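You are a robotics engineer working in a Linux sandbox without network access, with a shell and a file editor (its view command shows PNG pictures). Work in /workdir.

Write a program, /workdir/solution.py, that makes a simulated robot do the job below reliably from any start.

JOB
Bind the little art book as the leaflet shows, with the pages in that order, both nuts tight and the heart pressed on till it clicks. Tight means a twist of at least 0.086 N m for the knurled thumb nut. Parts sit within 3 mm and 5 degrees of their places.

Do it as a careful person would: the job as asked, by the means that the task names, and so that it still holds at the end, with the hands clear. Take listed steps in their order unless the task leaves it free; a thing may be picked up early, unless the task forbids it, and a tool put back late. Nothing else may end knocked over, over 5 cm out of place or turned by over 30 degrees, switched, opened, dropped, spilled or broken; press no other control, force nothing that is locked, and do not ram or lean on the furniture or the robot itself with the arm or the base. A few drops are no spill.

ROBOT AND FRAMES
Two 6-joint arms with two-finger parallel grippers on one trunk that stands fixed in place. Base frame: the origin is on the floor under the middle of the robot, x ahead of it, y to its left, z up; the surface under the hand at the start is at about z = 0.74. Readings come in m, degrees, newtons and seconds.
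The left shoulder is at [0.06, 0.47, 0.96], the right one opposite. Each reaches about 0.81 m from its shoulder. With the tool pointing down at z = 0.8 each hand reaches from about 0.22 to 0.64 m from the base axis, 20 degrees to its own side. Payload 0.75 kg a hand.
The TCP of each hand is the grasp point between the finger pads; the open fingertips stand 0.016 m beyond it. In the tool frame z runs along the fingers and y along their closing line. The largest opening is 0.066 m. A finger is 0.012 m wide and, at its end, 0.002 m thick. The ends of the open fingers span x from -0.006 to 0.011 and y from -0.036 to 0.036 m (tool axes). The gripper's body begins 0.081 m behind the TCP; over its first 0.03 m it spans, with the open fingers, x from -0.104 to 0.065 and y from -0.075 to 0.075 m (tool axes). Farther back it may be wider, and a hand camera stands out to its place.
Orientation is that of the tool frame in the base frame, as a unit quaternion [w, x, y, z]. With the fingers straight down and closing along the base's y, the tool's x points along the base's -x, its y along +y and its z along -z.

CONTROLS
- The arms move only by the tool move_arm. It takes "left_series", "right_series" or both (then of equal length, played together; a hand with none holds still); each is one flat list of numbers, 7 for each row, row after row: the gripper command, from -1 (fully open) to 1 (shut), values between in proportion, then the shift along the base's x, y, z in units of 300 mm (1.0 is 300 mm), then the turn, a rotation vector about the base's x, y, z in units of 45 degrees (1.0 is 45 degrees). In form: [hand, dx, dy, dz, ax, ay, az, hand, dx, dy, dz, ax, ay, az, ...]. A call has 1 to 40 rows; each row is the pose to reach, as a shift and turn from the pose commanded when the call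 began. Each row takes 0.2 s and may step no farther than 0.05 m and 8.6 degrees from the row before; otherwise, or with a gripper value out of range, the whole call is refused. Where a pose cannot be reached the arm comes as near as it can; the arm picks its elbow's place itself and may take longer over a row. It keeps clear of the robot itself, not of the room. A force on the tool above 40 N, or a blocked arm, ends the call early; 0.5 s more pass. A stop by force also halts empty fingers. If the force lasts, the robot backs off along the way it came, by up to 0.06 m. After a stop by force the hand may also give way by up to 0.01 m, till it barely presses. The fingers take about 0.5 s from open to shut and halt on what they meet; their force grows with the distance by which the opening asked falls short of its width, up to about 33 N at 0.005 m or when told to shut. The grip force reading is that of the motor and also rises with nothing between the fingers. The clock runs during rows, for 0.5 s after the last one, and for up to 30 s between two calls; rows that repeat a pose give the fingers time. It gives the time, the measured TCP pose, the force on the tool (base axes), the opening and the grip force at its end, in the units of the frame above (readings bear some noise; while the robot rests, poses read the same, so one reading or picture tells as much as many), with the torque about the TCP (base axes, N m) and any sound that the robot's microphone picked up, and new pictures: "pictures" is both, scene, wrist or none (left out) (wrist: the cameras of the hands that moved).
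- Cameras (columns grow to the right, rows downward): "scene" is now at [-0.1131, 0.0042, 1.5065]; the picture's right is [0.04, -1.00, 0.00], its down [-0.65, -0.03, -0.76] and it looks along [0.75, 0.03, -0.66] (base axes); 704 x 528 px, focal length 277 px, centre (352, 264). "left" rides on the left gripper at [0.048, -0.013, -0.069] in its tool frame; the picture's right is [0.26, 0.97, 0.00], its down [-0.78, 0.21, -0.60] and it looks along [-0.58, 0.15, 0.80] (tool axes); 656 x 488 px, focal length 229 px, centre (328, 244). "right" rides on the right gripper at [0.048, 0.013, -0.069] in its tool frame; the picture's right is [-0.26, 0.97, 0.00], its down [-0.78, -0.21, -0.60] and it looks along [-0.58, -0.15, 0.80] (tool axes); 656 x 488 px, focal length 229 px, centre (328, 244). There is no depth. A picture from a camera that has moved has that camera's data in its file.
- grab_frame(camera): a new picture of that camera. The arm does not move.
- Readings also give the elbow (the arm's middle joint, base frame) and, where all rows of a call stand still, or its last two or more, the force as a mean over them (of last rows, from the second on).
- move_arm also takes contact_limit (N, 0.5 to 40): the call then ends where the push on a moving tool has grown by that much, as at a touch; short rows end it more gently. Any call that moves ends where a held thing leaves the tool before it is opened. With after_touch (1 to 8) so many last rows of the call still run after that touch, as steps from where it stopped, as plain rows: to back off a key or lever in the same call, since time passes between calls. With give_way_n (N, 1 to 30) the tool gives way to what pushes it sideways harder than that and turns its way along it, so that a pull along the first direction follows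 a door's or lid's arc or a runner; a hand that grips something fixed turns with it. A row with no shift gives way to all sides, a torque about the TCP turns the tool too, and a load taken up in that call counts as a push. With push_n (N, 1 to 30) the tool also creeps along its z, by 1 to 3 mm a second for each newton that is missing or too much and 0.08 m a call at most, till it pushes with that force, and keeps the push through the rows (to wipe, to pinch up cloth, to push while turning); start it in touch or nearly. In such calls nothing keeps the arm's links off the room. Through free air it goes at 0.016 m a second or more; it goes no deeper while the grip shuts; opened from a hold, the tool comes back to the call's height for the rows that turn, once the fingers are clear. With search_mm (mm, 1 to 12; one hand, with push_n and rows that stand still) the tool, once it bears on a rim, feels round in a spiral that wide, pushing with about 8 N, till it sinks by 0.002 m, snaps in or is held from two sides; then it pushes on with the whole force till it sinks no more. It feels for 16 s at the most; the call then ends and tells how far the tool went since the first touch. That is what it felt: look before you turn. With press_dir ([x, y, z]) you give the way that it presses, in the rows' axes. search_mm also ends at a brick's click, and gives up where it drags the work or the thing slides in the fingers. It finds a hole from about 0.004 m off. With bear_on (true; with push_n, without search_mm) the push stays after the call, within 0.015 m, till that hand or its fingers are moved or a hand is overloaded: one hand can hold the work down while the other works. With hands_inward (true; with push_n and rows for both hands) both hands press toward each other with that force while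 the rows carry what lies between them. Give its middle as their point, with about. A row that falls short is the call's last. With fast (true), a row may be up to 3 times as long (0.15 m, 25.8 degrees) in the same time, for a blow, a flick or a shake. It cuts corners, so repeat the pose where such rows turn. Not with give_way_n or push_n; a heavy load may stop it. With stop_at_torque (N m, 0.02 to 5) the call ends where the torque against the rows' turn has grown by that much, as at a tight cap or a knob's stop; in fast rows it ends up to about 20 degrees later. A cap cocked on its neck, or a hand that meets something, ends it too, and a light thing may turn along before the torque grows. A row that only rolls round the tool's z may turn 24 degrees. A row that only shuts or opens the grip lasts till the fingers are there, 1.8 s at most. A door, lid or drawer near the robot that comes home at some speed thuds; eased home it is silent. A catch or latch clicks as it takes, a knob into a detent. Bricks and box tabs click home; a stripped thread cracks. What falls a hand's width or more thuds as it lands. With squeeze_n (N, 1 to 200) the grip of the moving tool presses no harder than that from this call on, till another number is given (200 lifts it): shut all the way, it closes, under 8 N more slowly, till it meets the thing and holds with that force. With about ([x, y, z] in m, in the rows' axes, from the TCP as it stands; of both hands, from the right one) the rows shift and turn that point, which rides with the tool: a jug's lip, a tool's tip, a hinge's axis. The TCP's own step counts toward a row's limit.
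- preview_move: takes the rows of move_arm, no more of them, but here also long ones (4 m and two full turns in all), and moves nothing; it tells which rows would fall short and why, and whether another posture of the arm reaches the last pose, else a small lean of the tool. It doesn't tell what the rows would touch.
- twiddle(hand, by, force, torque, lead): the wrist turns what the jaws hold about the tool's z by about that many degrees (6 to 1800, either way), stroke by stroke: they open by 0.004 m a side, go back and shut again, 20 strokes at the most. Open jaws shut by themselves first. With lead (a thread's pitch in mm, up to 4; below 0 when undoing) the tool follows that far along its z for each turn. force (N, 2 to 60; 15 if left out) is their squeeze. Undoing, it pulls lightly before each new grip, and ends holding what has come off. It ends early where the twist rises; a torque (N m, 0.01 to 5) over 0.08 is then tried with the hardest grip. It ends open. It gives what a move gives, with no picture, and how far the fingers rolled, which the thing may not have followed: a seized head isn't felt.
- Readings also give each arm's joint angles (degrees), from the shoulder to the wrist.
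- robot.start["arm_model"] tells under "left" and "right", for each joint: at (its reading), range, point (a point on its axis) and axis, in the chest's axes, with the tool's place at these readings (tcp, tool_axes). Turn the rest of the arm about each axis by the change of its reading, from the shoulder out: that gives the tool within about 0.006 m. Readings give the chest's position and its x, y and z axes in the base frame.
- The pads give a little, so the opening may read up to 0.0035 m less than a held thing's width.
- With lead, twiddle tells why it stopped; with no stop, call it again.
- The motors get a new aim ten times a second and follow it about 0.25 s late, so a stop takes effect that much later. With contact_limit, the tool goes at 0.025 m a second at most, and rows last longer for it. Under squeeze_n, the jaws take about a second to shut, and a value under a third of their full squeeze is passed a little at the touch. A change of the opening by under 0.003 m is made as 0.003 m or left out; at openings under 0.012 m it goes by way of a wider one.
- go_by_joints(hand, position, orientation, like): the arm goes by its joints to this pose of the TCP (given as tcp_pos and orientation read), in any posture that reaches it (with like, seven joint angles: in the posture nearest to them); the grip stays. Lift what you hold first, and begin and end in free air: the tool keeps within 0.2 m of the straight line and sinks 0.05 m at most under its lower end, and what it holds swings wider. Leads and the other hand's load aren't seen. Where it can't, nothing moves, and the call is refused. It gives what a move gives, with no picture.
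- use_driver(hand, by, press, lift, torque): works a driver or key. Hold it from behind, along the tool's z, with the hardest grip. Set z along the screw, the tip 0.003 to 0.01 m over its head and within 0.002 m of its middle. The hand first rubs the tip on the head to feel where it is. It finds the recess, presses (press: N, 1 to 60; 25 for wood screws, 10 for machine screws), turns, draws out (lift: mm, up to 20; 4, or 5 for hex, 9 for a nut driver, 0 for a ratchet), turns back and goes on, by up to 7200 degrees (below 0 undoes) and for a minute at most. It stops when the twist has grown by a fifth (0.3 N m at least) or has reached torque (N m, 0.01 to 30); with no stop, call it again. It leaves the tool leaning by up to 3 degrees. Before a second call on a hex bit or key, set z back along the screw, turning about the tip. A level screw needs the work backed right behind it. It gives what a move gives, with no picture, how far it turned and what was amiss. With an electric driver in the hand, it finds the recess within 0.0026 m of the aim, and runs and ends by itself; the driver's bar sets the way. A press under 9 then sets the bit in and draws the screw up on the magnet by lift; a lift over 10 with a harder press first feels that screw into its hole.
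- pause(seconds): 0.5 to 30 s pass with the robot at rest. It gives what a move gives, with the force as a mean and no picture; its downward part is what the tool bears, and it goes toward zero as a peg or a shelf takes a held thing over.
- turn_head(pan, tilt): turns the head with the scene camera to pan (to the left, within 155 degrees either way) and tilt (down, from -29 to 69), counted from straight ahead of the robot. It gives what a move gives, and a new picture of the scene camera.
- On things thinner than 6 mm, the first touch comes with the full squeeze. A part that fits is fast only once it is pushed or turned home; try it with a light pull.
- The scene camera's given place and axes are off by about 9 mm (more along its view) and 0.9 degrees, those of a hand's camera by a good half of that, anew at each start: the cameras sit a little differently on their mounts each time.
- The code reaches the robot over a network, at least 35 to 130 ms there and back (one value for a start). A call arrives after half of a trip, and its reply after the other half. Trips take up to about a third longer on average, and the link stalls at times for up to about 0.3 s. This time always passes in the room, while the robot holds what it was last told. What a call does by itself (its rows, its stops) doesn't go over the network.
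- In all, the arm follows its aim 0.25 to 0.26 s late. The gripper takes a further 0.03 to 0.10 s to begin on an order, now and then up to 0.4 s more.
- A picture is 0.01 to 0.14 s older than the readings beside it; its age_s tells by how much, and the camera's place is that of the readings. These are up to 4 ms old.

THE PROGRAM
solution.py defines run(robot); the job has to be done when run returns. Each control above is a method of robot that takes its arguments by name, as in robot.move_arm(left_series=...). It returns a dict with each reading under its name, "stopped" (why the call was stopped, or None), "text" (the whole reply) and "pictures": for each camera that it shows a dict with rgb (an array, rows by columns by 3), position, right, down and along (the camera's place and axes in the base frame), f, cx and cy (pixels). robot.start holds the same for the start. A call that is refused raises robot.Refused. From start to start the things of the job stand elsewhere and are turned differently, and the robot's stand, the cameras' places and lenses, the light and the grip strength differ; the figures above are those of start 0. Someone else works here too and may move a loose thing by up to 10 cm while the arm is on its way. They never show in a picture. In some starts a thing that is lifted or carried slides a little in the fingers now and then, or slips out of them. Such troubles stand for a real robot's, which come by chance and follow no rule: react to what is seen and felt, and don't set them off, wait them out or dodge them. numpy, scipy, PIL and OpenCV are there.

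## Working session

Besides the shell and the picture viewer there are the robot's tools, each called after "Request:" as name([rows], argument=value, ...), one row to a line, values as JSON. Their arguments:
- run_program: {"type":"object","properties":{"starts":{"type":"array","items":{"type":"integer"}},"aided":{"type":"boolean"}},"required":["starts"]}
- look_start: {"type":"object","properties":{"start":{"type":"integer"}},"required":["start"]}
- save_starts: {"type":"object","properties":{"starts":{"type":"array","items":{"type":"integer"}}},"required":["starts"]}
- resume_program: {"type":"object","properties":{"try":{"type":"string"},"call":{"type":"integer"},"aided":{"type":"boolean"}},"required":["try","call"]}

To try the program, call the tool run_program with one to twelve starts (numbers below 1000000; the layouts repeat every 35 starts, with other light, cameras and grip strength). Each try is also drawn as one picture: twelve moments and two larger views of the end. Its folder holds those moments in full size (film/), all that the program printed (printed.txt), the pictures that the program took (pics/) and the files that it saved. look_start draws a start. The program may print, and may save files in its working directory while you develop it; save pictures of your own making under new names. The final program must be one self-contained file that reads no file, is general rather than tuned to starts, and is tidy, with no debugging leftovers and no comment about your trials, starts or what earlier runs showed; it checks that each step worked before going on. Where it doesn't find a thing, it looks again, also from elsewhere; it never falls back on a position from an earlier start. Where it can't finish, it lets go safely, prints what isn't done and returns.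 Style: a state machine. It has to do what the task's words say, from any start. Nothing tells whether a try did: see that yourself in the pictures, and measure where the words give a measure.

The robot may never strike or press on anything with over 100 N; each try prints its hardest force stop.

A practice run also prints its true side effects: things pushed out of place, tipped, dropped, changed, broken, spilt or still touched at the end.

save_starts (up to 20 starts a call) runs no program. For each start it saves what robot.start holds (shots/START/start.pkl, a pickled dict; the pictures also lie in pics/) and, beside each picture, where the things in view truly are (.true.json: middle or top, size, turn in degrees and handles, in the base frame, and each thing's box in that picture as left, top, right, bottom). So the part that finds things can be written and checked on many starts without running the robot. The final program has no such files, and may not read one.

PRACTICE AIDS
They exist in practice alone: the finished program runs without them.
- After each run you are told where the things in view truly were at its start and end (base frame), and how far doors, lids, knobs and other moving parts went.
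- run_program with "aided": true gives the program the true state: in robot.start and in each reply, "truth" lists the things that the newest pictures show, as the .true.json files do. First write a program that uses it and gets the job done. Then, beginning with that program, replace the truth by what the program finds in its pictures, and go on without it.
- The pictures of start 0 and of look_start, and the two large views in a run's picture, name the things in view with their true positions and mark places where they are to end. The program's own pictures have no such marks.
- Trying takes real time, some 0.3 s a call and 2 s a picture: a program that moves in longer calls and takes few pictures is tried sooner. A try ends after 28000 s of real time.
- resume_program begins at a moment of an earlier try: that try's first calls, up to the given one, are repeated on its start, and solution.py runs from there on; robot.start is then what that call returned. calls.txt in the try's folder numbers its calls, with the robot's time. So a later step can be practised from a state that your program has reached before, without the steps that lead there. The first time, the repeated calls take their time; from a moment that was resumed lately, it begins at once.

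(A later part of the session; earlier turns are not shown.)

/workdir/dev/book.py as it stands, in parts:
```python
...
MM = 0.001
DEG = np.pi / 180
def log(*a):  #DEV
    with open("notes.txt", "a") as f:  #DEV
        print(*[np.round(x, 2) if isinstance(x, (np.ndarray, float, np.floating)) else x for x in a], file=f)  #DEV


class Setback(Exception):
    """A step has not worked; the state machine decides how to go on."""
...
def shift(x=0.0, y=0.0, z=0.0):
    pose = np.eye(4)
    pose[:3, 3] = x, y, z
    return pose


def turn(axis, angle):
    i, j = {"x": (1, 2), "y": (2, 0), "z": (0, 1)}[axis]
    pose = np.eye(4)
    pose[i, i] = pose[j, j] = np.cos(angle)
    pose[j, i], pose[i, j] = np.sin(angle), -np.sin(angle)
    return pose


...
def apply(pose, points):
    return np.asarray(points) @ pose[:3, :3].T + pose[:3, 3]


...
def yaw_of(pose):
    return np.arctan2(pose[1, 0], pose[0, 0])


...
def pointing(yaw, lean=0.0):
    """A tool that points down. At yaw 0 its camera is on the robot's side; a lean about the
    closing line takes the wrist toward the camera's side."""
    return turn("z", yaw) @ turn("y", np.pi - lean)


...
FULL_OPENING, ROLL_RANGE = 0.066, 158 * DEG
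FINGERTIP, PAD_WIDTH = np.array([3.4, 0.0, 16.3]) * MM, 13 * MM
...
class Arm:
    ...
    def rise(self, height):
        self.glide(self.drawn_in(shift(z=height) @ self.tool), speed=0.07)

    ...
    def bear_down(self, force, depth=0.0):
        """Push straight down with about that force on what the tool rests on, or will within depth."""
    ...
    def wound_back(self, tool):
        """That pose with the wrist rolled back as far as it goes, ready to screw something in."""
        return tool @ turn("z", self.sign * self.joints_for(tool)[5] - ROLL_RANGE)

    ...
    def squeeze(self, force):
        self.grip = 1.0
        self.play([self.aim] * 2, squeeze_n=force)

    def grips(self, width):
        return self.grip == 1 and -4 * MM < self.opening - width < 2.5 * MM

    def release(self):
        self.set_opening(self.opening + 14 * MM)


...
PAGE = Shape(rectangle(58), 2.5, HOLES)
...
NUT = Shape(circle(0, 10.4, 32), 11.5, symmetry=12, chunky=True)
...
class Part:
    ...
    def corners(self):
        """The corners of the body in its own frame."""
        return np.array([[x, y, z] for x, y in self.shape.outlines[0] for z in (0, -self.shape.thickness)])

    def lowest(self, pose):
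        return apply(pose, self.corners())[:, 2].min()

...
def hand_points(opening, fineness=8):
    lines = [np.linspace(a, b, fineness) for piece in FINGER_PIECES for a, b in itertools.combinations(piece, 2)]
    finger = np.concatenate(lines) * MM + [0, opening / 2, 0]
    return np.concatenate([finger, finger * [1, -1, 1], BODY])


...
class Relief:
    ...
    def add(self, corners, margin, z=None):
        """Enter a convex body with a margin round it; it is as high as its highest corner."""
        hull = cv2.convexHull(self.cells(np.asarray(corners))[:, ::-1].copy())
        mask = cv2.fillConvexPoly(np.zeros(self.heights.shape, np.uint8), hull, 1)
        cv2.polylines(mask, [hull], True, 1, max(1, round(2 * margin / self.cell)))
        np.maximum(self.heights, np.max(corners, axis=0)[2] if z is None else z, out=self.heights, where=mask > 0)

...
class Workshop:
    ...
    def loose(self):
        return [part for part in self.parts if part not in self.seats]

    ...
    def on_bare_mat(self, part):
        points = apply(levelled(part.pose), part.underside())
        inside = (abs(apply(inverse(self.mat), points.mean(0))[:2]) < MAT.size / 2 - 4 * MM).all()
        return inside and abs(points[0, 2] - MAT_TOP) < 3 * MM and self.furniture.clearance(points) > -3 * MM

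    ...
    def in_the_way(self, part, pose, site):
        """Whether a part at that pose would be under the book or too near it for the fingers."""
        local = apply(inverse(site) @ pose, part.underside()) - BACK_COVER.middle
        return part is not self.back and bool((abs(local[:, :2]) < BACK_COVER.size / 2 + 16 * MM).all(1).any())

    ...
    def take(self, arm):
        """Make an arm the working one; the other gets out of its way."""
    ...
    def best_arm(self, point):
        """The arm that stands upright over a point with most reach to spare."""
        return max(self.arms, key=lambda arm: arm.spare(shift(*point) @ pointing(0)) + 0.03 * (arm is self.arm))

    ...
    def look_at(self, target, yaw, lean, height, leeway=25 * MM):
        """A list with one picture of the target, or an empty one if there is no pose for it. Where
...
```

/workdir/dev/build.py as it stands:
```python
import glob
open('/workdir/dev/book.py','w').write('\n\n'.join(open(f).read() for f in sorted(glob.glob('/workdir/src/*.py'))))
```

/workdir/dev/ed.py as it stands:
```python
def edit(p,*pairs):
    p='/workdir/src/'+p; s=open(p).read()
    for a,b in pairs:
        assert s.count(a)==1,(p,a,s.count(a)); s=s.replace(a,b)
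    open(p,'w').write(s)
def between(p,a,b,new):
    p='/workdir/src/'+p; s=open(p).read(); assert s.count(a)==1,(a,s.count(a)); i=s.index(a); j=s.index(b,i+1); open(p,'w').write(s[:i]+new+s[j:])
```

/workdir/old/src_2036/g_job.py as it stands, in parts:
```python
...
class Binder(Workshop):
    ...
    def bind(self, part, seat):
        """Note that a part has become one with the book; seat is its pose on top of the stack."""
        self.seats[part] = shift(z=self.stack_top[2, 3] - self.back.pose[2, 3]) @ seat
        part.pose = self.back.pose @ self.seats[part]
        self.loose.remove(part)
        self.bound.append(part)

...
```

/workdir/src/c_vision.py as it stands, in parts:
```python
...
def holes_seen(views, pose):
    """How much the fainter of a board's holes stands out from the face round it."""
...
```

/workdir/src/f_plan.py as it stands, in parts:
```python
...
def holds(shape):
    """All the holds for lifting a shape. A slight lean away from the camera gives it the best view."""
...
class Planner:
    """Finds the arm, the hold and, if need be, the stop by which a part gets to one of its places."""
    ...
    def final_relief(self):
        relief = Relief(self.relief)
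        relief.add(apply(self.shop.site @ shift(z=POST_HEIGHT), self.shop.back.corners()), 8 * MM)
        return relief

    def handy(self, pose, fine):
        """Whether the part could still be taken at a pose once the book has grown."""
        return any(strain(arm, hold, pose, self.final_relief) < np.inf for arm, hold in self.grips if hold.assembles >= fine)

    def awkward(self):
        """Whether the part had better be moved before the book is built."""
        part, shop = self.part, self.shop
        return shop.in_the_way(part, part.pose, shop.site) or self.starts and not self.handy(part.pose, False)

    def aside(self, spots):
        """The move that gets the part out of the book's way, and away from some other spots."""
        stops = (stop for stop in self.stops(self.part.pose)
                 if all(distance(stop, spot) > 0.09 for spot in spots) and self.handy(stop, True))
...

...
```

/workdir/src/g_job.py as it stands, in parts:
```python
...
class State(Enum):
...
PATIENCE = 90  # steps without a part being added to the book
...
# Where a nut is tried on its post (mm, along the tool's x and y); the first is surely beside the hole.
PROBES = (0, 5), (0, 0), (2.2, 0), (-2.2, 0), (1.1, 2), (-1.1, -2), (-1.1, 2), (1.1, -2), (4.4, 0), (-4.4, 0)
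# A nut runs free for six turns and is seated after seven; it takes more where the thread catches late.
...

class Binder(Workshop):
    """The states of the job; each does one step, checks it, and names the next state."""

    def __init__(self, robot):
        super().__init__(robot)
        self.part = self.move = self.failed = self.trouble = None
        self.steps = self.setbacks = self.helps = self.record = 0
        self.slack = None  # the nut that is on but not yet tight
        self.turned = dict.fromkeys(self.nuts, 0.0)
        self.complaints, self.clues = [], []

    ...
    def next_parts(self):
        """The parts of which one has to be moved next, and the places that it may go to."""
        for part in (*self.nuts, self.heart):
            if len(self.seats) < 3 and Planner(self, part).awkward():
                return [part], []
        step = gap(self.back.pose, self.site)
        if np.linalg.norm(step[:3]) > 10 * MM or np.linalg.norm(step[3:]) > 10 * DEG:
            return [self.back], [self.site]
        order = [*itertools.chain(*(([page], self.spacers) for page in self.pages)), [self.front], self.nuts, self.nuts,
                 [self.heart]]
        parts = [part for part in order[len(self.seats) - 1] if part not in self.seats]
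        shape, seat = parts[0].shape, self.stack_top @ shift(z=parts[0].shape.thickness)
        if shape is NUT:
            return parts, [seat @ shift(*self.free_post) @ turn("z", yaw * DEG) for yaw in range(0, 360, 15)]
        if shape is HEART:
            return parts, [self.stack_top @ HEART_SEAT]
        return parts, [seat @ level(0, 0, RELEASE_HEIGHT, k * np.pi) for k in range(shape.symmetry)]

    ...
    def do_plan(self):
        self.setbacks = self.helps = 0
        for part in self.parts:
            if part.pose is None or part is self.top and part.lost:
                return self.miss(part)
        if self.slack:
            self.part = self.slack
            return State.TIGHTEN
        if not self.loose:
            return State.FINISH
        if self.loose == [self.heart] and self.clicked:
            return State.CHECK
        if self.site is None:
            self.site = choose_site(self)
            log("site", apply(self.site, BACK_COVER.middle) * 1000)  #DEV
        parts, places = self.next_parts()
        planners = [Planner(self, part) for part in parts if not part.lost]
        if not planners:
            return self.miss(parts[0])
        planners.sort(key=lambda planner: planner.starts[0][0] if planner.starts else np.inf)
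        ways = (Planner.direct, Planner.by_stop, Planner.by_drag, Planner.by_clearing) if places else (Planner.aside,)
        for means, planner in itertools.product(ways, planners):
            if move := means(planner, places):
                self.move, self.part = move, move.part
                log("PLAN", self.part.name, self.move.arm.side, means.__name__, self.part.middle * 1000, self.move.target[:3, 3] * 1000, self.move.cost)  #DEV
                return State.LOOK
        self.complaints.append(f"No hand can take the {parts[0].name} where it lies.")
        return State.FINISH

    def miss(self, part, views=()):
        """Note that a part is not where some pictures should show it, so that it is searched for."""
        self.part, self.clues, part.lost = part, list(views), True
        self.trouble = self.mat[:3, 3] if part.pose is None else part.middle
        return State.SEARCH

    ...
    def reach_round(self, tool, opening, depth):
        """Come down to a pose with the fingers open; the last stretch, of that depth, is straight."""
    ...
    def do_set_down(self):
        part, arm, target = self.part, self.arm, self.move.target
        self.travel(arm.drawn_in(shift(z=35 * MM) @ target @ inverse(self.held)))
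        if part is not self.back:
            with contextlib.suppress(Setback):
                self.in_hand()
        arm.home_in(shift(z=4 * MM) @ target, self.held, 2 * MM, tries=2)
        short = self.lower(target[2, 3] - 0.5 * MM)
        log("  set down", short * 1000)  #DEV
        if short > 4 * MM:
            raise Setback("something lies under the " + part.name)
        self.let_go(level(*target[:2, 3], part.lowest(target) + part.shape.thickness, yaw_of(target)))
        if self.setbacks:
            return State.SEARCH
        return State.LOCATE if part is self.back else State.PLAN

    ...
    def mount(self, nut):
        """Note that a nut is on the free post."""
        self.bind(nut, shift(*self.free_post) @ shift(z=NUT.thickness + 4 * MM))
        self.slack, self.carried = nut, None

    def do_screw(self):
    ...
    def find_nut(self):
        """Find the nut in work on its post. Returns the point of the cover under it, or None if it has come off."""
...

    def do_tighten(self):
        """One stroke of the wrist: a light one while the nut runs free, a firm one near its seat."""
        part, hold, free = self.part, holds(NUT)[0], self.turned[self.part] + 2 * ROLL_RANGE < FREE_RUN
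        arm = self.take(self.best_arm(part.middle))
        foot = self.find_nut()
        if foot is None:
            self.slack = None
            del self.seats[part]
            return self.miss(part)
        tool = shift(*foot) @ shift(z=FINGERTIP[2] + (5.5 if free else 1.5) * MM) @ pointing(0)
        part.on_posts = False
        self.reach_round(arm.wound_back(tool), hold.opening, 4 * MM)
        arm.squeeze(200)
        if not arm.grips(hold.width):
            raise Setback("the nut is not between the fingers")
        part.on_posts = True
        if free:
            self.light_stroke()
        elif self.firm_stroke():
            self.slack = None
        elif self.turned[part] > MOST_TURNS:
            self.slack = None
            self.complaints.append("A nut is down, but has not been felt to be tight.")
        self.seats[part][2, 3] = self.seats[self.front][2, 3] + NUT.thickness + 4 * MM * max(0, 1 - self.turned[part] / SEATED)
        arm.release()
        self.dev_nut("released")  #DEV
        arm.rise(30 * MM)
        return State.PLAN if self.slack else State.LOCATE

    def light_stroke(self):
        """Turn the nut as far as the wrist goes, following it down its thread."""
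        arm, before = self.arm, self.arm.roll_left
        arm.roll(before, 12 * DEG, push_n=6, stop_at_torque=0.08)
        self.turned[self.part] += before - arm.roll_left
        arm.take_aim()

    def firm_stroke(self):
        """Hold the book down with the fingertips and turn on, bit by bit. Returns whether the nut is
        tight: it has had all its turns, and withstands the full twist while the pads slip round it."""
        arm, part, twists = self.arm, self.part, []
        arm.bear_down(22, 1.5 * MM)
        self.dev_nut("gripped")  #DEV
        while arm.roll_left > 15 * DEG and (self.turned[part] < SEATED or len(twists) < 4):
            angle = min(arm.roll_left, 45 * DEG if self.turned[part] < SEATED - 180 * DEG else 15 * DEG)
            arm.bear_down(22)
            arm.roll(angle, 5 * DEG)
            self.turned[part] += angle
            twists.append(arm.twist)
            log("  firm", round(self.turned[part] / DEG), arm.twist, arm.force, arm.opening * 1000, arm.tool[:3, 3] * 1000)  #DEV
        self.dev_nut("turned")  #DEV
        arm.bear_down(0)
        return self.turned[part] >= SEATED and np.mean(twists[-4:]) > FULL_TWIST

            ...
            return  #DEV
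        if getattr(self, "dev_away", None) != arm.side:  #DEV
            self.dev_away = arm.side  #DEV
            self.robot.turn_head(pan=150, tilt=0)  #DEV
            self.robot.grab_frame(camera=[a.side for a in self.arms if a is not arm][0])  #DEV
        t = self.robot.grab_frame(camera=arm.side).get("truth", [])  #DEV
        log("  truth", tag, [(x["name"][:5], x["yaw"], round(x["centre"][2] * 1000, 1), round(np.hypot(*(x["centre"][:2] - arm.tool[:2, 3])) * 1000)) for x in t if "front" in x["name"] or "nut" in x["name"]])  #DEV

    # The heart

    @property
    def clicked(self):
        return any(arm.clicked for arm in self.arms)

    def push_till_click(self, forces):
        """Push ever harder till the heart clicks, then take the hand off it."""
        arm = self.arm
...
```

```bash
cd /workdir; cat src/e_work.py src/d_room.py; grep -n "def marks_seen" -A32 src/c_vision.py
```

```text
# ---------------------------------------------------------------------------------------------
# The table, and getting about there
# ---------------------------------------------------------------------------------------------

WORK_AREA = MAT.size - np.array([38, 26]) * MM
# Hand poses for the first pictures: yaw, lean and the camera's height over the table.
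SURVEY_LOOKS = ((90, -25, 0.15), (60, -10, 0.2), (0, -15, 0.16), (-50, 15, 0.2), (-90, 20, 0.17), (0, 15, 0.19),
                (100, 0, 0.17))


class Workshop:
    """What the robot knows of the table, and how it moves and looks about there."""

    def __init__(self, robot):
        self.robot, self.head = robot, Head()
        self.arms = [Arm(robot, side) for side in ("left", "right")]
        self.pages = [Part(colour + " page", PAGE, (colour,)) for colour in PAGE_ORDER]
        self.spacers = [Part("spacer", SPACER, ("white",)) for _ in self.pages]
        self.front = Part("front cover", FRONT_COVER, ("dark",))
        self.back = Part("back cover", BACK_COVER, ("dark",))
        self.nuts = [Part("nut", NUT, ("brass", "umber", "yellow", "white")) for _ in POSTS]
        self.heart = Part("heart", HEART, ("crimson", "pink"))
        self.parts = [*self.pages, *self.spacers, self.back, self.front, *self.nuts, self.heart]
        self.seats = {self.back: np.eye(4)}
        self.arm = self.carried = self.held = self.site = None
        self.furniture = Relief()
        self.furniture.add([[0, -1, 0], [STAND_FRONT, -1, 0], [STAND_FRONT, 1, 0], [0, 1, 0]], 0, STAND_TOP)

    # The book: its parts have their seats in the back cover's frame

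    @property
    def loose(self):
        return [part for part in self.parts if part not in self.seats]

    @property
    def top(self):
        """The uppermost board of the book."""
        return [part for part in self.seats if part.shape not in (NUT, HEART)][-1]

    @property
    def stack_top(self):
        """The frame between the posts on top of the boards that are bound so far."""
        return self.back.pose @ shift(z=self.seats[self.top][2, 3])

    @property
    def tips(self):
        """The frame between the tips of the posts."""
        return self.back.pose @ shift(z=POST_HEIGHT)

    def place_book(self, pose):
        """Note that the book stands under that frame between its posts."""
        self.site = level(*pose[:2, 3], MAT_TOP + BACK_COVER.thickness, yaw_of(pose))
        for part, seat in self.seats.items():
            part.pose = self.site @ seat

    def bind(self, part, seat):
        """Note that a part has become one with the book; seat is its pose on top of the stack."""
        self.seats[part] = shift(z=self.seats[self.top][2, 3]) @ seat
        part.pose, part.lost, part.on_posts = self.back.pose @ self.seats[part], False, part.shape in BOARDS

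    def settle(self, part, pose):
        """Note where a part has been seen. The tilt of a small one hardly shows, but on bare mat it has none."""
        part.pose, part.lost = pose, False
        if part in self.seats and part is not self.back:
            self.place_book(levelled(pose) @ inverse(self.seats[part]))
        elif part.shape in (NUT, HEART) and self.on_bare_mat(part):
            half = shift(z=part.shape.thickness / 2)
            part.pose = levelled(pose @ inverse(half)) @ half

    def on_bare_mat(self, part):
        points = apply(levelled(part.pose), part.underside())
        inside = (abs(apply(inverse(self.mat), points.mean(0))[:2]) < MAT.size / 2 - 4 * MM).all()
        return inside and abs(points[0, 2] - MAT_TOP) < 3 * MM and self.furniture.clearance(points) > -3 * MM

    # Room

    def relief(self, without=()):
        relief = Relief(self.furniture)
        for part in self.parts:
            if part.pose is not None and part is not self.carried and part not in without:
                for corners in part.corners(), *(ORNAMENTS if part.shape is PAGE else ()):
                    relief.add(apply(part.pose, corners), 1.5 * MM)
                for tip in apply(self.tips, POSTS) if part is self.back else ():
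                    relief.add([tip], 7 * MM)
        return relief

    def in_the_way(self, part, pose, site):
        """Whether a part at that pose would be under the book or too near it for the fingers."""
        local = apply(inverse(site) @ pose, part.underside()) - BACK_COVER.middle
        return part is not self.back and bool((abs(local[:, :2]) < BACK_COVER.size / 2 + 16 * MM).all(1).any())

    def room(self, arm, tool, relief):
        """The gap under the hand and its load at a pose; negative also where the arm cannot go."""
        opening = max(arm.opening, FULL_OPENING * (1 - arm.grip) / 2)
        if arm.spare(tool) < -4 * MM or not keeps_off_stand(arm, tool, opening):
            return -1.0
        points = hand_points(opening)
        if self.carried:
            points = np.concatenate([points, apply(self.held, self.carried.underside())])
        return relief.clearance(apply(tool, points))

    def take(self, arm):
        """Make an arm the working one; the other gets out of its way."""
        if self.arm not in (None, arm):
            self.park()
        self.arm = arm
        if not arm.aim_known:
            arm.take_aim()
        return arm

    def travel(self, goal, margin=18 * MM):
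        """Go up, across and down to a pose, no higher than the way needs."""
        arm, relief, here = self.arm, self.relief(), self.arm.tool
        first, last = (min(margin, self.room(arm, pose, relief) - 3 * MM) for pose in (here, goal))
        if last < -10 * MM:
            raise Setback("there is no room for the hand")
        for rise, inward in sorted(itertools.product(np.arange(0, 0.3, 0.01), (0, 0.05, 0.1)), key=sum):
            height = min(here[2, 3], goal[2, 3]) + rise
            up, over = (arm.drawn_in(shift(-inward, 0, max(0, height - pose[2, 3])) @ pose) for pose in (here, goal))
            legs = (up, over, margin, 30), (here, up, first, 8), (over, goal, last, 8)
            if all(self.room(arm, pose, relief) > least
                   for start, end, least, count in legs for pose in arm.line(start, end, np.linspace(0, 1, count))):
                break
        else:
            raise Setback("there is no free way for the hand")
        route = [end for start, end in ((here, up), (up, over), (over, goal)) if abs(gap(start, end)).max() > 1e-4]
        arm.glide(*route, speed=0.15 if self.carried else 0.22)

    def park(self):
        self.travel(shift(0.3, 0.5 * self.arm.sign, 1.03) @ pointing(0))
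        self.arm = None

    def best_arm(self, point):
        """The arm that stands upright over a point with most reach to spare."""
        return max(self.arms, key=lambda arm: arm.spare(shift(*point) @ pointing(0)) + 0.03 * (arm is self.arm))

    # Pictures

    def snap(self):
        return View(self.arm.photograph(), self.arm)

    def vantage(self, target, yaw, lean, height, relief):
        """A pose that has the target in the clear part of the picture, drawn in till it is free and
        in reach. Returns how far it had to be drawn in, and the pose."""
        arm, tool = self.arm, pointing(yaw, lean)
        sight = tool[:3, :3] @ [-0.25, 0, 1]
        tool[:3, 3] = target + sight / sight[2] * height - tool[:3, :3] @ arm.mount[:3, 3]
        start = shift(max(0, 0.27 - tool[0, 3])) @ tool
        way = np.array([0.32, 0.3 * arm.sign, tool[2, 3] + 0.08]) - start[:3, 3]
        for share in np.linspace(0, 1, 30):
            pose = shift(*share * way) @ start
            if arm.spare(pose) > 3 * MM and self.room(arm, pose, relief) > 20 * MM:
                return distance(pose, tool), pose
        return np.inf, None

    def look_at(self, target, yaw, lean, height, leeway=25 * MM):
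        """A list with one picture of the target, or an empty one if there is no pose for it. Where
        the hand cannot stand as asked, within some leeway, it looks outward from its shoulder."""
        relief, bearing = self.relief(), np.arctan2(*(target - self.arm.shoulder)[1::-1])
        options = []
        for stance in (yaw, lean), (bearing, 0.0), (bearing, 15 * DEG), (bearing, 30 * DEG):
            options.append(self.vantage(target, *stance, height, relief))
            if options[-1][0] < leeway:
                break
        _, pose = min(options, key=lambda option: option[0])
        if pose is None:
            return []
        self.travel(pose)
        return [self.snap()]

    def close_views(self, target, tool):
        """Two pictures of a point, taken with the open hand turned about as in that pose."""
        yaw, lean = np.arctan2(-tool[0, 1], tool[1, 1]), np.clip(-np.arcsin(tool[2, 0]), -45 * DEG, 10 * DEG)
        self.arm.set_opening(FULL_OPENING)
        return [view for side, height in ((1, 0.15), (-1, 0.135))
                for view in self.look_at(target + side * 25 * MM * tool[:3, 1], yaw, lean, height)]

    def look_round(self, centre, inner, outer):
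        """Pictures of that part of the table that lies between two distances from a point."""
        offsets = [offset for offset in [np.zeros(3), *lattice(range(-490, 500, 140), range(-770, 780, 140), [0])]
                   if inner <= np.linalg.norm(offset) < outer]
        targets = [np.r_[(centre + offset)[:2], MAT_TOP if offset.any() else min(centre[2], MAT_TOP + 60 * MM)]
                   for offset in offsets]
        targets = [target for target in targets if (abs(apply(inverse(self.mat), target)[:2]) < WORK_AREA / 2 + 0.1).all()]
        views = []
        for arm in sorted(self.arms, key=lambda arm: arm is not self.arm):
            own = [target for target in targets if (target[1] > 0) == (arm.sign > 0)]
            for target, yaw in zip(own, itertools.cycle((70, 0, 35))):
                self.take(arm).set_opening(FULL_OPENING)
                views += self.look_at(target, arm.sign * yaw * DEG, -10 * DEG, 0.19, leeway=0.05)
        return views

    # Finding things

    def known(self, part):
        """The other parts whose places are known and do not depend on this one's."""
        return [other for other in self.parts if not (other is part or other.lost or other is self.carried)
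                and not (part in self.seats and other in self.seats)]

    def occupied(self, part, pose):
        """Whether at that pose the part would run through, or lie under, another one."""
        points = apply(pose, part.underside() * [1, 1, 0.3])
        for other in self.known(part):
            local = apply(inverse(other.pose), points) - other.shape.middle
            if np.mean((abs(local[:, :2]) < other.shape.size / 2).all(1) & (local[:, 2] < 1 * MM)) > 0.15:
                return True
        return False

    def search(self, parts, views, low, high, z=MAT_TOP + 10 * MM, piled=False):
        """Look for lost parts with their tops at about a height, in pictures of a patch of the table:
        on its free parts, or also piled on things of another colour."""
        plan = Plan(views, low, high, z, 2 * MM)
        rows, columns = np.moveaxis(self.furniture.cells(plan.grid), -1, 0)
        for kind in dict.fromkeys((part.shape, part.colours) for part in parts):
            wanted = [part for part in parts if (part.shape, part.colours) == kind]
            taken = (self.furniture.heights[rows, columns] > 0.77) | (plan.grid[..., 0] < 0.19)
            for other in self.known(wanted[0]):
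                if not piled or other.colours == wanted[0].colours:
                    taken |= plan.within(other.shape, other.pose, 1 * MM)
            for measure in (presence, likeness) if kind[1] in GREYS else (likeness,):
                for score, guess in plan.spot(wanted[0], len(wanted) + 6, taken, measure) if wanted else ():
                    pose = examine(views, wanted[0], guess) if wanted and score > 0.2 else None
                    if pose is not None and not self.occupied(wanted[0], pose):
                        self.settle(wanted.pop(0), pose)

    def review(self, first, views, centre, radius):
        """Check all that should lie near a point, and search there for what is lost; one part goes first."""
        parts = sorted([self.top, *self.loose], key=lambda part: part is not first)
        for part in parts:
            if not part.lost and np.linalg.norm((part.middle - centre)[:2]) < radius:
                pose = examine(views, part, part.pose)
                part.lost = pose is None
                if pose is not None:
                    self.settle(part, pose)
        patch = np.maximum(centre[:2] - radius - 0.08, (0.15, -0.6)), np.minimum(centre[:2] + radius + 0.08, (0.9, 0.8))
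        stack = 0.0 if self.back.pose is None else self.seats[self.top][2, 3]
        for rise, piled in (0, False), (0, True), (stack, True), (stack + 10 * MM, True):
            lost = [part for part in parts if part.lost]
            if lost:
                self.search(lost, views, *patch, MAT_TOP + 8 * MM + rise, piled)

    def survey(self):
        """Find the pages, calibrate both arms on them, and find everything else."""
        for arm in self.arms:
            self.take(arm)
        self.park()
        scene = View(self.robot.turn_head(pan=8, tilt=50)["pictures"]["scene"], self.head)
        self.head.grey = mat_grey([scene])
        plan = Plan([scene], (0.2, -0.45), (0.8, 0.75), RAIL_TOP + PAGE.thickness, 3 * MM)
        for page in self.pages:
            self.settle(page, plan.spot(page, 1, ~plan.known, likeness)[0][1])
        low, high = np.min([page.middle for page in self.pages], 0), np.max([page.middle for page in self.pages], 0)
        views = self.first_pictures(low, high)
        calibrate([scene] + views, self.pages, (60, 60, 40, 30, 20, 12, 6))
        for page in self.pages:
            page.pose = right_way_round(views, page, page.pose)
        self.enter_leaflet(scene)
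        patch = low[:2] - (0.12, 0.3), high[:2] + (0.17, 0.15)
        self.search(self.spacers, views, *patch)
        boards = [part for part in self.pages + self.spacers if not part.lost]
        for part in boards:
            part.pose = level(*part.pose[:2, 3], RAIL_TOP + part.shape.thickness, yaw_of(part.pose))
        miss = calibrate([scene] + views, boards, (4, 3, 2, 2))
        log("calibrated", len(views), len(miss), np.median(abs(miss)))  #DEV
        self.enter_mat(boards, views)
        self.search([self.back], views + [scene], *patch, MAT_TOP + BACK_COVER.thickness)
        self.search([self.front, *self.nuts, self.heart], views + [scene], *patch)

    def first_pictures(self, low, high):
        """Pictures of the pages and their surroundings from many sides, taken from a safe height."""
        bare, self.furniture = self.furniture, Relief(self.furniture)
        for x, z in (0, 0.81), (high[0] + 0.07, 1.05):
            self.furniture.add([[x, -1, 0], [1, -1, 0], [1, 1, 0], [x, 1, 0]], 0, z)
        views = []
        try:
            for arm in self.arms:
                nearest = sorted(self.pages, key=lambda page: np.linalg.norm(page.middle - arm.shoulder))
                targets = [page.middle for page in nearest[:4 if arm.sign > 0 else 3]]
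                looks = list(zip(SURVEY_LOOKS + SURVEY_LOOKS[::-1], itertools.cycle(targets)))
                y = low[1] + (0.175 if arm.sign > 0 else -0.1)
                looks += [((yaw, -15, 0.17), np.array([x, y, low[2]]))
                          for yaw, x in ((90, low[0]), (30, low[0] + 0.05), (90, high[0] - 0.03), (20, high[0] - 0.03))]
                self.take(arm)
                own = [view for (yaw, lean, height), target in looks
                       for view in self.look_at(target, arm.sign * yaw * DEG, lean * DEG, height, leeway=0.3)]
                arm.grey = mat_grey(own)
                views += own
        finally:
            self.furniture = bare
        return views

    def enter_leaflet(self, scene):
        """The leaflet is the white thing that leans back behind the mat."""
        far, middle = max(page.middle[0] for page in self.pages), np.mean([page.middle[1] for page in self.pages])
        plan = Plan([scene], (far + 0.06, middle - 0.6), (far + 0.4, middle + 0.4), TABLE_TOP + 2 * MM, 3 * MM)
        darkest, brightest = plan.colours.min(-1), plan.colours.max(-1)
        white = cv2.morphologyEx(((darkest > 1.35) & (brightest < 1.3 * darkest)).astype(np.uint8),
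                                 cv2.MORPH_CLOSE, np.ones((5, 5)))
        count, labels, stats, _ = cv2.connectedComponentsWithStats(white)
        for label in range(1, count):
            if stats[label, cv2.CC_STAT_AREA] > 1000:
                for step in range(8):
                    self.furniture.add(plan.grid[labels == label] + [0.02 * step, 0, 0], 6 * MM, 0.78 + 0.036 * step)

    def enter_mat(self, boards, views):
        """The mat reaches a little farther than the boards on it, and these lie across pairs of rails."""
        yaw = np.angle(np.mean([np.exp(2j * (yaw_of(part.pose) + np.pi / 2)) for part in boards])) / 2 - np.pi / 2
        corners = apply(turn("z", -yaw), np.concatenate([apply(part.pose, part.corners()) for part in boards]))
        guess = turn("z", yaw) @ shift(*(corners.min(0) + corners.max(0))[:2] / 2, MAT_TOP)
        mat = Part("mat", MAT, ("mat",))
        self.mat, _, _ = fit(views, mat, guess, np.array([10 * MM, 10 * MM, 1e-5, 1e-5, 1e-5, 0.01]), (20, 14, 8, 4, 2))
        self.furniture.add(apply(self.mat, mat.corners()), 1.5 * MM, MAT_TOP)
        xs = np.sort(apply(inverse(self.mat), [part.middle for part in boards])[:, 0])
        self.tracks = [group.mean() for group in np.split(xs, np.flatnonzero(np.diff(xs) > 50 * MM) + 1)]
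        for x, side in itertools.product(self.tracks, (-1, 1)):
            ends = [[x + side * 24 * MM, end * WORK_AREA[1] / 2, RAIL_TOP - MAT_TOP] for end in (-1, 1)]
            self.furniture.add(apply(self.mat, ends), 4.5 * MM)
# ---------------------------------------------------------------------------------------------
# Room to move
# ---------------------------------------------------------------------------------------------

STAND_FRONT, STAND_TOP = 0.168, 0.83
BODY = np.array([[x, y, z] for z in (-75, -110, -160, -220) for x in np.linspace(-110, 70, 16)
                 for y in np.linspace(-80, 80, 15) if z == -75 or abs(y) == 80 or x in (-110, 70)]) * MM


@functools.lru_cache
def hand_points(opening, fineness=8):
    lines = [np.linspace(a, b, fineness) for piece in FINGER_PIECES for a, b in itertools.combinations(piece, 2)]
    finger = np.concatenate(lines) * MM + [0, opening / 2, 0]
    return np.concatenate([finger, finger * [1, -1, 1], BODY])


def keeps_off_stand(arm, tool, opening):
    """The robot will not bring a hand, as it reckons it, close to its own stand."""
    if tool[0, 3] > 0.4:
        return True
    x, _, z = apply(arm.chain(arm.joints_for(tool))[-1], hand_points(opening)).T
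    return not np.any((x < STAND_FRONT + 15 * MM) & (z < STAND_TOP + 15 * MM))


class Relief:
    """The heights of what is on the table, as a grid."""

    cell, low = 1.5 * MM, np.array([0.0, -0.7])

    def __init__(self, other=None):
        self.heights = np.full((700, 1100), TABLE_TOP, np.float32) if other is None else other.heights.copy()

    def cells(self, points):
        return np.clip(np.round((points[..., :2] - self.low) / self.cell), 0, [699, 1099]).astype(np.int32)

    def add(self, corners, margin, z=None):
        """Enter a convex body with a margin round it; it is as high as its highest corner."""
        hull = cv2.convexHull(self.cells(np.asarray(corners))[:, ::-1].copy())
        mask = cv2.fillConvexPoly(np.zeros(self.heights.shape, np.uint8), hull, 1)
        cv2.polylines(mask, [hull], True, 1, max(1, round(2 * margin / self.cell)))
        np.maximum(self.heights, np.max(corners, axis=0)[2] if z is None else z, out=self.heights, where=mask > 0)

    def clearance(self, points):
        rows, columns = self.cells(points).T
        return (points[:, 2] - self.heights[rows, columns]).min()
312:def marks_seen(views, part, pose):
313-    """How well each of a part's marks shows at that pose, as a multiple of what is needed.
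314-    The first is the one that tells which way round it lies."""
315-    marks = []
316-    if part.shape in (PAGE, SPACER):
317-        marks.append(1.5 + np.cos(yaw_of(pose) - yaw_of(part.pose)) if part.on_posts else holes_seen(views, pose) / 0.35)
318-    for points, names, needed in MARKS[part.shape]:
319-        colours = colours_at(views, pose, points)
320-        marks.append(likeness(colours, names or part.colours).mean() / needed if len(colours) else 0.0)
321-    return marks
322-
323-
324-def right_way_round(views, part, pose):
325-    """A board's outline fits in two ways; its marks tell which is the true one."""
326-    turned = pose @ shift(*part.shape.middle) @ turn("z", np.pi) @ shift(*-part.shape.middle)
327-    two_ways = part.shape in (PAGE, FRONT_COVER, BACK_COVER) or part.on_posts
328-    return turned if two_ways and marks_seen(views, part, turned)[0] > marks_seen(views, part, pose)[0] else pose
329-
330-
331-def examine(views, part, guess):
332-    """The pose of a part that lies near a guess, or None if the pictures do not show it there."""
333-    middle = apply(guess, part.shape.middle)
334-    views = sorted((view for view in views if view.shows(middle[None])),
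335-                   key=lambda view: np.linalg.norm(view.camera[:3, 3] - middle))[:6]
336-    if not views:
337-        return None
338-    free = np.array([1, 1, 1, 1, 1, 1e-3 if part.shape is NUT else 1])
339-    pose = right_way_round(views, part, fit(views, part, guess, AT_REST * free, (14, 8, 5))[0])
340-    pose, count, share = fit(views, part, pose, ANYHOW * free, (6, 4, 2, 2))
341-    log("   examine", part.name, len(views), count, share, np.array(marks_seen(views, part, pose)), pose[:3, 3] * 1000, Rotation.from_matrix(pose[:3, :3]).as_euler("xyz") / DEG)  #DEV
342-    sure = count >= 12 and share > 0.4 and min(marks_seen(views, part, pose)) > 1
343-    return pose if sure and pose[2, 3] > TABLE_TOP else None
```

```bash
cd /workdir; cat solution.py; nproc
```

```text
import sys; sys.path.insert(0,'/workdir/dev')
from drive import *
def T(job,tag):
    t=job.arm.reply.get('truth',[]); fr=[x for x in t if 'front' in x['name']]; bk=[x for x in t if 'back' in x['name']]
    log(tag,'tw',job.arm.twist,'op',job.arm.opening*1000,'nuts',[round((x['yaw']-fr[0]['yaw'])%360) for x in t if 'nut' in x['name'] and abs(x['centre'][2]-.806)<.01] if fr else None,'cover',[x['yaw'] for x in fr+bk],job.arm.tool[:3,3]*1000,job.arm.force, 'J6',job.arm.joints[5]/DEG)
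def watch(job):
    job.robot.turn_head(pan=150,tilt=0); job.robot.grab_frame(camera=[a.side for a in job.arms if a is not job.arm][0])
    for yaw,lean,h in ((0,-10,.11),(0,10,.11),(90,0,.11),(-90,0,.11),(40,0,.1),(-40,0,.1)):
        job.look_at(job.front.middle,yaw*DEG,lean*DEG,h)
        t=job.robot.grab_frame(camera=job.arm.side)['truth']
        log('watch',[x['name'][:5] for x in t])
        if len(t)<16 and any('nut' in x['name'] for x in t) and any('front' in x['name'] for x in t): return
def grip(job,foot,off=0,F=22):
    arm=job.arm; hold=holds(NUT)[0]
    tool=shift(*foot)@shift(z=FINGERTIP[2]+1.5*MM)@pointing(0)
    job.reach_round(arm.wound_back(tool)@turn('z',off*DEG),hold.opening,4*MM); T(job,'round')
    arm.squeeze(200); T(job,'squeezed'); arm.bear_down(F,1.5*MM); T(job,'borne')
def free(job):
    arm=job.arm
    arm.release(); T(job,'opened'); arm.bear_down(0); T(job,'unloaded'); arm.rise(30*MM); T(job,'risen')
def exp(job):
    arm=job.take(job.best_arm(job.part.middle)); log('turned',job.turned[job.part]/DEG)
    foot=job.find_nut(); watch(job); grip(job,foot)
    for k in range(9):
        arm.bear_down(22); arm.roll(30*DEG,5*DEG); T(job,'firm')
    free(job)
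    foot=job.find_nut(); watch(job); grip(job,foot,30,26)
    arm.roll(25*DEG,5*DEG); T(job,'firm')
    for rep in range(4):
        arm.bear_down(26)
        for k in range(14+8*(rep==0)): arm.play([arm.aim@turn('z',1*DEG)]); T(job,'on%d'%rep)
        for k in range(12): arm.play([arm.aim@turn('z',-.7*DEG)]); T(job,'back%d'%rep)
    free(job)
def run(robot): drive(robot,resume=('040_start9',930,'TIGHTEN'),stop=lambda j,s:True,after=exp)
2
```

```bash
cd /workdir; cat > /tmp/e6.py <<'EOF'
import sys; sys.path.insert(0,'/workdir/dev')
from ed import *
G='g_job.py'
between(G,'PROBES = ','\n\nclass Binder','''PROBES = ((0, 5), (0, 0), (2.2, 0), (-1.6, 0), (4.4, 0), (3.3, 2), (3.3, -2), (1.1, 2), (1.1, -2), (6.6, 0), (5.5, 2),
          (5.5, -2))
# A nut runs free for about six turns and is seated after seven; it takes more where the thread catches late.
FREE_RUN, MOST_TURNS = 2260 * DEG, 3600 * DEG
FULL_TWIST = 0.26  # N m: what is asked for, plus the friction of the wrist and of the fingertips on the cover
''')
edit(G,('''        self.slack = None  # the nut that is on but not yet tight
''','''        self.slack = []  # the nuts that are on, but not known to be tight
        self.resisting = set()  # those that have held against a firm stroke
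'''),
('''        for part in (*self.nuts, self.heart):
            if len(self.seats) < 3 and Planner(self, part).awkward():
                return [part], []
''',''),
('self.part = self.slack\n','self.part = self.slack[0]\n'),
('''        parts, places = self.next_parts()
''','''        for part in (*self.nuts, self.heart) if len(self.seats) < 3 else ():
            if (planner := Planner(self, part)).awkward() and (move := planner.aside([])):
                return self.adopt(move)
        parts, places = self.next_parts()
'''),
('''        ways = (Planner.direct, Planner.by_stop, Planner.by_drag, Planner.by_clearing) if places else (Planner.aside,)
''','''        ways = Planner.direct, Planner.by_stop, Planner.by_drag, Planner.by_clearing
'''),
('''                self.move, self.part = move, move.part
                log("PLAN", self.part.name, self.move.arm.side, means.__name__, self.part.middle * 1000, self.move.target[:3, 3] * 1000, self.move.cost)  #DEV
                return State.LOOK
''','''                return self.adopt(move)
'''),
('''    def miss(self, part, views=()):
''','''    def adopt(self, move):
        self.move, self.part = move, move.part
        log("PLAN", self.part.name, move.arm.side, move.way.name, self.part.middle * 1000, move.target[:3, 3] * 1000, move.cost)  #DEV
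        return State.LOOK

    def miss(self, part, views=()):
'''),
('''        log("  set down", short * 1000)  #DEV
        if short > 4 * MM:
''','''        overhang = part.lowest(self.load) - apply(arm.tool, hand_points(arm.opening))[:, 2].min()
        log("  set down", short * 1000, overhang * 1000)  #DEV
        if short > 4 * MM + max(0.0, overhang):
'''),
('''        """Note that a nut is on the free post."""
        self.bind(nut, shift(*self.free_post) @ shift(z=NUT.thickness + 4 * MM))
        self.slack, self.carried = nut, None
''','''        """Note that a nut is on the free post. Working on it may shake the other one loose."""
        self.slack, self.carried = [nut, *(other for other in self.nuts if other in self.seats)], None
        self.resisting.discard(nut)
        self.bind(nut, shift(*self.free_post) @ shift(z=NUT.thickness + 4 * MM))
'''),
)
between(G,'    def do_tighten(self):','    def light_stroke','''    def do_tighten(self):
        """One stroke of the wrist: light while the nut runs free, firm near its seat, hard once it resists."""
        part = self.part
        arm = self.take(self.best_arm(part.middle))
        foot = self.find_nut()
        if foot is None:
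            self.slack.remove(part)
            del self.seats[part]
            return self.miss(part)
        tool = arm.wound_back(shift(*foot) @ shift(z=FINGERTIP[2] + 1.5 * MM) @ pointing(0))
        self.dev_watch()  #DEV
        if part in self.resisting:
            # Closing along the spine, with the pads centred, the fingertips cannot catch on the cover's edge.
            roll = (yaw_of(tool) - yaw_of(self.back.pose) - 110 * DEG) % np.pi
            self.grip_nut(tool @ turn("z", roll) @ shift(-FINGERTIP[0]))
            self.hard_stroke()
        elif self.turned[part] + 2 * ROLL_RANGE > FREE_RUN:
            self.grip_nut(tool)
            self.firm_stroke()
        else:
            self.grip_nut(shift(z=4 * MM) @ tool)
            self.light_stroke()
        arm.release()
        arm.bear_down(0)
        self.dev_nut("released")  #DEV
        arm.rise(30 * MM)
        self.seats[part][2, 3] = self.seats[self.front][2, 3] + NUT.thickness + 4 * MM * max(0, 1 - self.turned[part] / FREE_RUN)
        if part in self.slack and self.turned[part] > MOST_TURNS:
            self.slack.remove(part)
            self.complaints.append("A nut is down, but has not been felt to be tight.")
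        return State.PLAN if self.slack else State.LOCATE

    def grip_nut(self, tool):
        hold, self.part.on_posts = holds(NUT)[0], False
        self.reach_round(tool, hold.opening, 4 * MM)
        self.arm.squeeze(200)
        if not self.arm.grips(hold.width):
            raise Setback("the nut is not between the fingers")
        self.part.on_posts = True
        self.dev_nut("gripped")  #DEV

''')
between(G,'    def firm_stroke(self):','    # The heart','''    def twist_on(self, angle):
        """Turn the gripped nut a little further. Returns the twist that it takes."""
        arm = self.arm
        arm.roll(angle, 5 * DEG)
        self.turned[self.part] += angle
        self.dev_nut("twist", round(self.turned[self.part] / DEG), arm.twist, arm.force, arm.opening * 1000, arm.tool[:3, 3] * 1000)  #DEV
        return arm.twist

    def firm_stroke(self):
        """Press the stack together with the fingertips and turn on, till the nut resists or the pads slip round it."""
        arm, twists = self.arm, [0.0]
        arm.bear_down(22, 1.5 * MM)
        opening = arm.opening
        while arm.roll_left > 15 * DEG:
            arm.bear_down(22)
            twists.append(self.twist_on(15 * DEG))
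            if np.mean(twists[-2:]) > 0.9 * FULL_TWIST or arm.opening < opening - 0.7 * MM:
                return self.resisting.add(self.part)

    def hard_stroke(self):
        """Turn on by small steps. The nut is tight once it withstands the full twist for several of them."""
        arm, twists = self.arm, [0.0] * 4
        arm.bear_down(26, 1.5 * MM)
        arm.bear_down(26)
        for _ in range(14):
            twists.append(self.twist_on(3 * DEG))
            if np.mean(twists[-5:]) > FULL_TWIST:
                return self.slack.remove(self.part)
        self.resisting.discard(self.part)

    def dev_watch(self):  #DEV
        if "truth" not in self.robot.start or self.turned[self.part] + 2 * ROLL_RANGE < FREE_RUN:  #DEV
            return  #DEV
        self.robot.turn_head(pan=150, tilt=0)  #DEV
        self.robot.grab_frame(camera=[a.side for a in self.arms if a is not self.arm][0])  #DEV
        for yaw, lean in (0, -10), (0, 10), (90, 0), (-90, 0), (40, 0), (-40, 0):  #DEV
            self.look_at(self.front.middle, yaw * DEG, lean * DEG, 0.11)  #DEV
            names = [x["name"] for x in self.robot.grab_frame(camera=self.arm.side)["truth"]]  #DEV
            if all(any(word in name for name in names) for word in ("nut", "back")):  #DEV
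                return  #DEV

    def dev_nut(self, *tag):  #DEV
        t = self.arm.reply.get("truth", [])  #DEV
        back = [x for x in t if "back" in x["name"]] or [x for x in t if "front" in x["name"]]  #DEV
        nuts = [(x["name"][-1], round((back[0]["yaw"] - x["yaw"]) % 360)) for x in t if back and "nut" in x["name"] and x["centre"][2] > 0.79]  #DEV
        log("  ", *tag, nuts, [x["name"][:1] + str(x["yaw"]) for x in back])  #DEV

''')
F='f_plan.py'
edit(F,('self.shop.back.corners()), 8 * MM)','self.shop.back.corners()), 25 * MM)'),
('''        return shop.in_the_way(part, part.pose, shop.site) or self.starts and not self.handy(part.pose, False)
''','''        return shop.in_the_way(part, part.pose, shop.site) or not (shop.on_bare_mat(part) and self.handy(part.pose, False))
'''))
edit('c_vision.py',('''        marks.append(1.5 + np.cos(yaw_of(pose) - yaw_of(part.pose)) if part.on_posts else holes_seen(views, pose) / 0.35)
''','''        as_before = 0.0 if part.pose is None else np.cos(yaw_of(pose) - yaw_of(part.pose))
        marks.append(1.5 + as_before if part.on_posts else holes_seen(views, pose) / 0.25 + 0.7 * as_before * (part.shape is PAGE))
'''))
EOF
python3 /tmp/e6.py && python3 dev/build.py && python3 -c "import sys; sys.path.insert(0,'dev'); import book" && grep -n "SEATED" src/*.py; sed -n 290,311p src/c_vision.py; grep -n "^@" runs/040_start10/notes.txt | tail -40 | tr '\n' ' '
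```

```text
        step = adjust(misses, step, spread, rounds=2)
    agreeing = np.sum(abs(misses(step)) < 2.5)
    return placed(step), agreeing, agreeing / max(1, sum(edges.expected for edges in found))


def colours_at(views, pose, points):
    """The colours at some points of a part, from all the pictures that show them."""
    samples = [view.sample(view.pixels(apply(inverse(view.camera) @ pose, points))[None]) for view in views]
    return np.concatenate([colours[clear] for colours, clear in samples])


def holes_seen(views, pose):
    """How much the fainter of a board's holes stands out from the face round it."""
    contrasts = []
    for x in -36, 36:
        hole, face = (np.log(colours_at(views, pose, ring(x, radius)) + 0.15) for radius in (1.3, 5.5))
        if len(hole) and len(face):
            contrasts.append(np.linalg.norm(hole - np.median(face, axis=0), axis=1).mean())
    return min(contrasts, default=0.0)


1009:@ 1344 TIGHTEN 1727 1018:@ 1365 PLAN 1769 1019:@ 1365 TIGHTEN 1769 1028:@ 1384 PLAN 1818 1029:@ 1384 TIGHTEN 1818 1038:@ 1403 PLAN 1866 1039:@ 1403 TIGHTEN 1866 1049:@ 1423 PLAN 1905 1050:@ 1423 TIGHTEN 1905 1061:@ 1444 PLAN 1939 1062:@ 1444 TIGHTEN 1939 1079:@ 1472 RECOVER 2022 1080:@ 1475 SEARCH 2032 1084:@ 1492 LOCATE 2046 1087:@ 1498 PLAN 2051 1088:@ 1498 TIGHTEN 2051 1102:@ 1521 RECOVER 2099 1103:@ 1524 SEARCH 2104 1107:@ 1540 LOCATE 2116 1110:@ 1546 PLAN 2121 1111:@ 1546 TIGHTEN 2121 1128:@ 1574 RECOVER 2175 1129:@ 1577 SEARCH 2188 1133:@ 1593 LOCATE 2198 1136:@ 1599 PLAN 2202 1137:@ 1599 TIGHTEN 2202 1153:@ 1626 RECOVER 2244 1154:@ 1629 SEARCH 2252 1158:@ 1645 LOCATE 2261 1161:@ 1651 PLAN 2265 1162:@ 1651 TIGHTEN 2265 1178:@ 1680 LOCATE 2318 1181:@ 1685 PLAN 2320 1183:@ 1685 LOOK 2321 1186:@ 1690 PICK 2326 1196:@ 1703 PRESS 2342 1210:@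 1719 CHECK 2376 1213:@ 1724 PLAN 2378 1214:@ 1724 FINISH 2378 1215:@ 1725 DONE 2380 
```

```bash
cd /workdir; cat > /tmp/e7.py <<'EOF'
import sys; sys.path.insert(0,'/workdir/dev')
from ed import *
edit('g_job.py',("if len(self.seats) < 3 else ():","if len(self.seats) < 3 and self.steps < PATIENCE / 2 else ():"))
EOF
python3 /tmp/e7.py; python3 dev/build.py; grep -n "^@\|  nut " runs/040_start10/notes.txt | awk -F: '$1>880 && $1<1010' | tr '\n' ' ' | cut -c1-2500
```

```text
998:@ 1325 PLAN 1684 999:@ 1325 TIGHTEN 1684 1001:  nut 34 0.53 [36.98  0.36 17.2 ] 313 1008:@ 1344 PLAN 1727 1009:@ 1344 TIGHTEN 1727 
```

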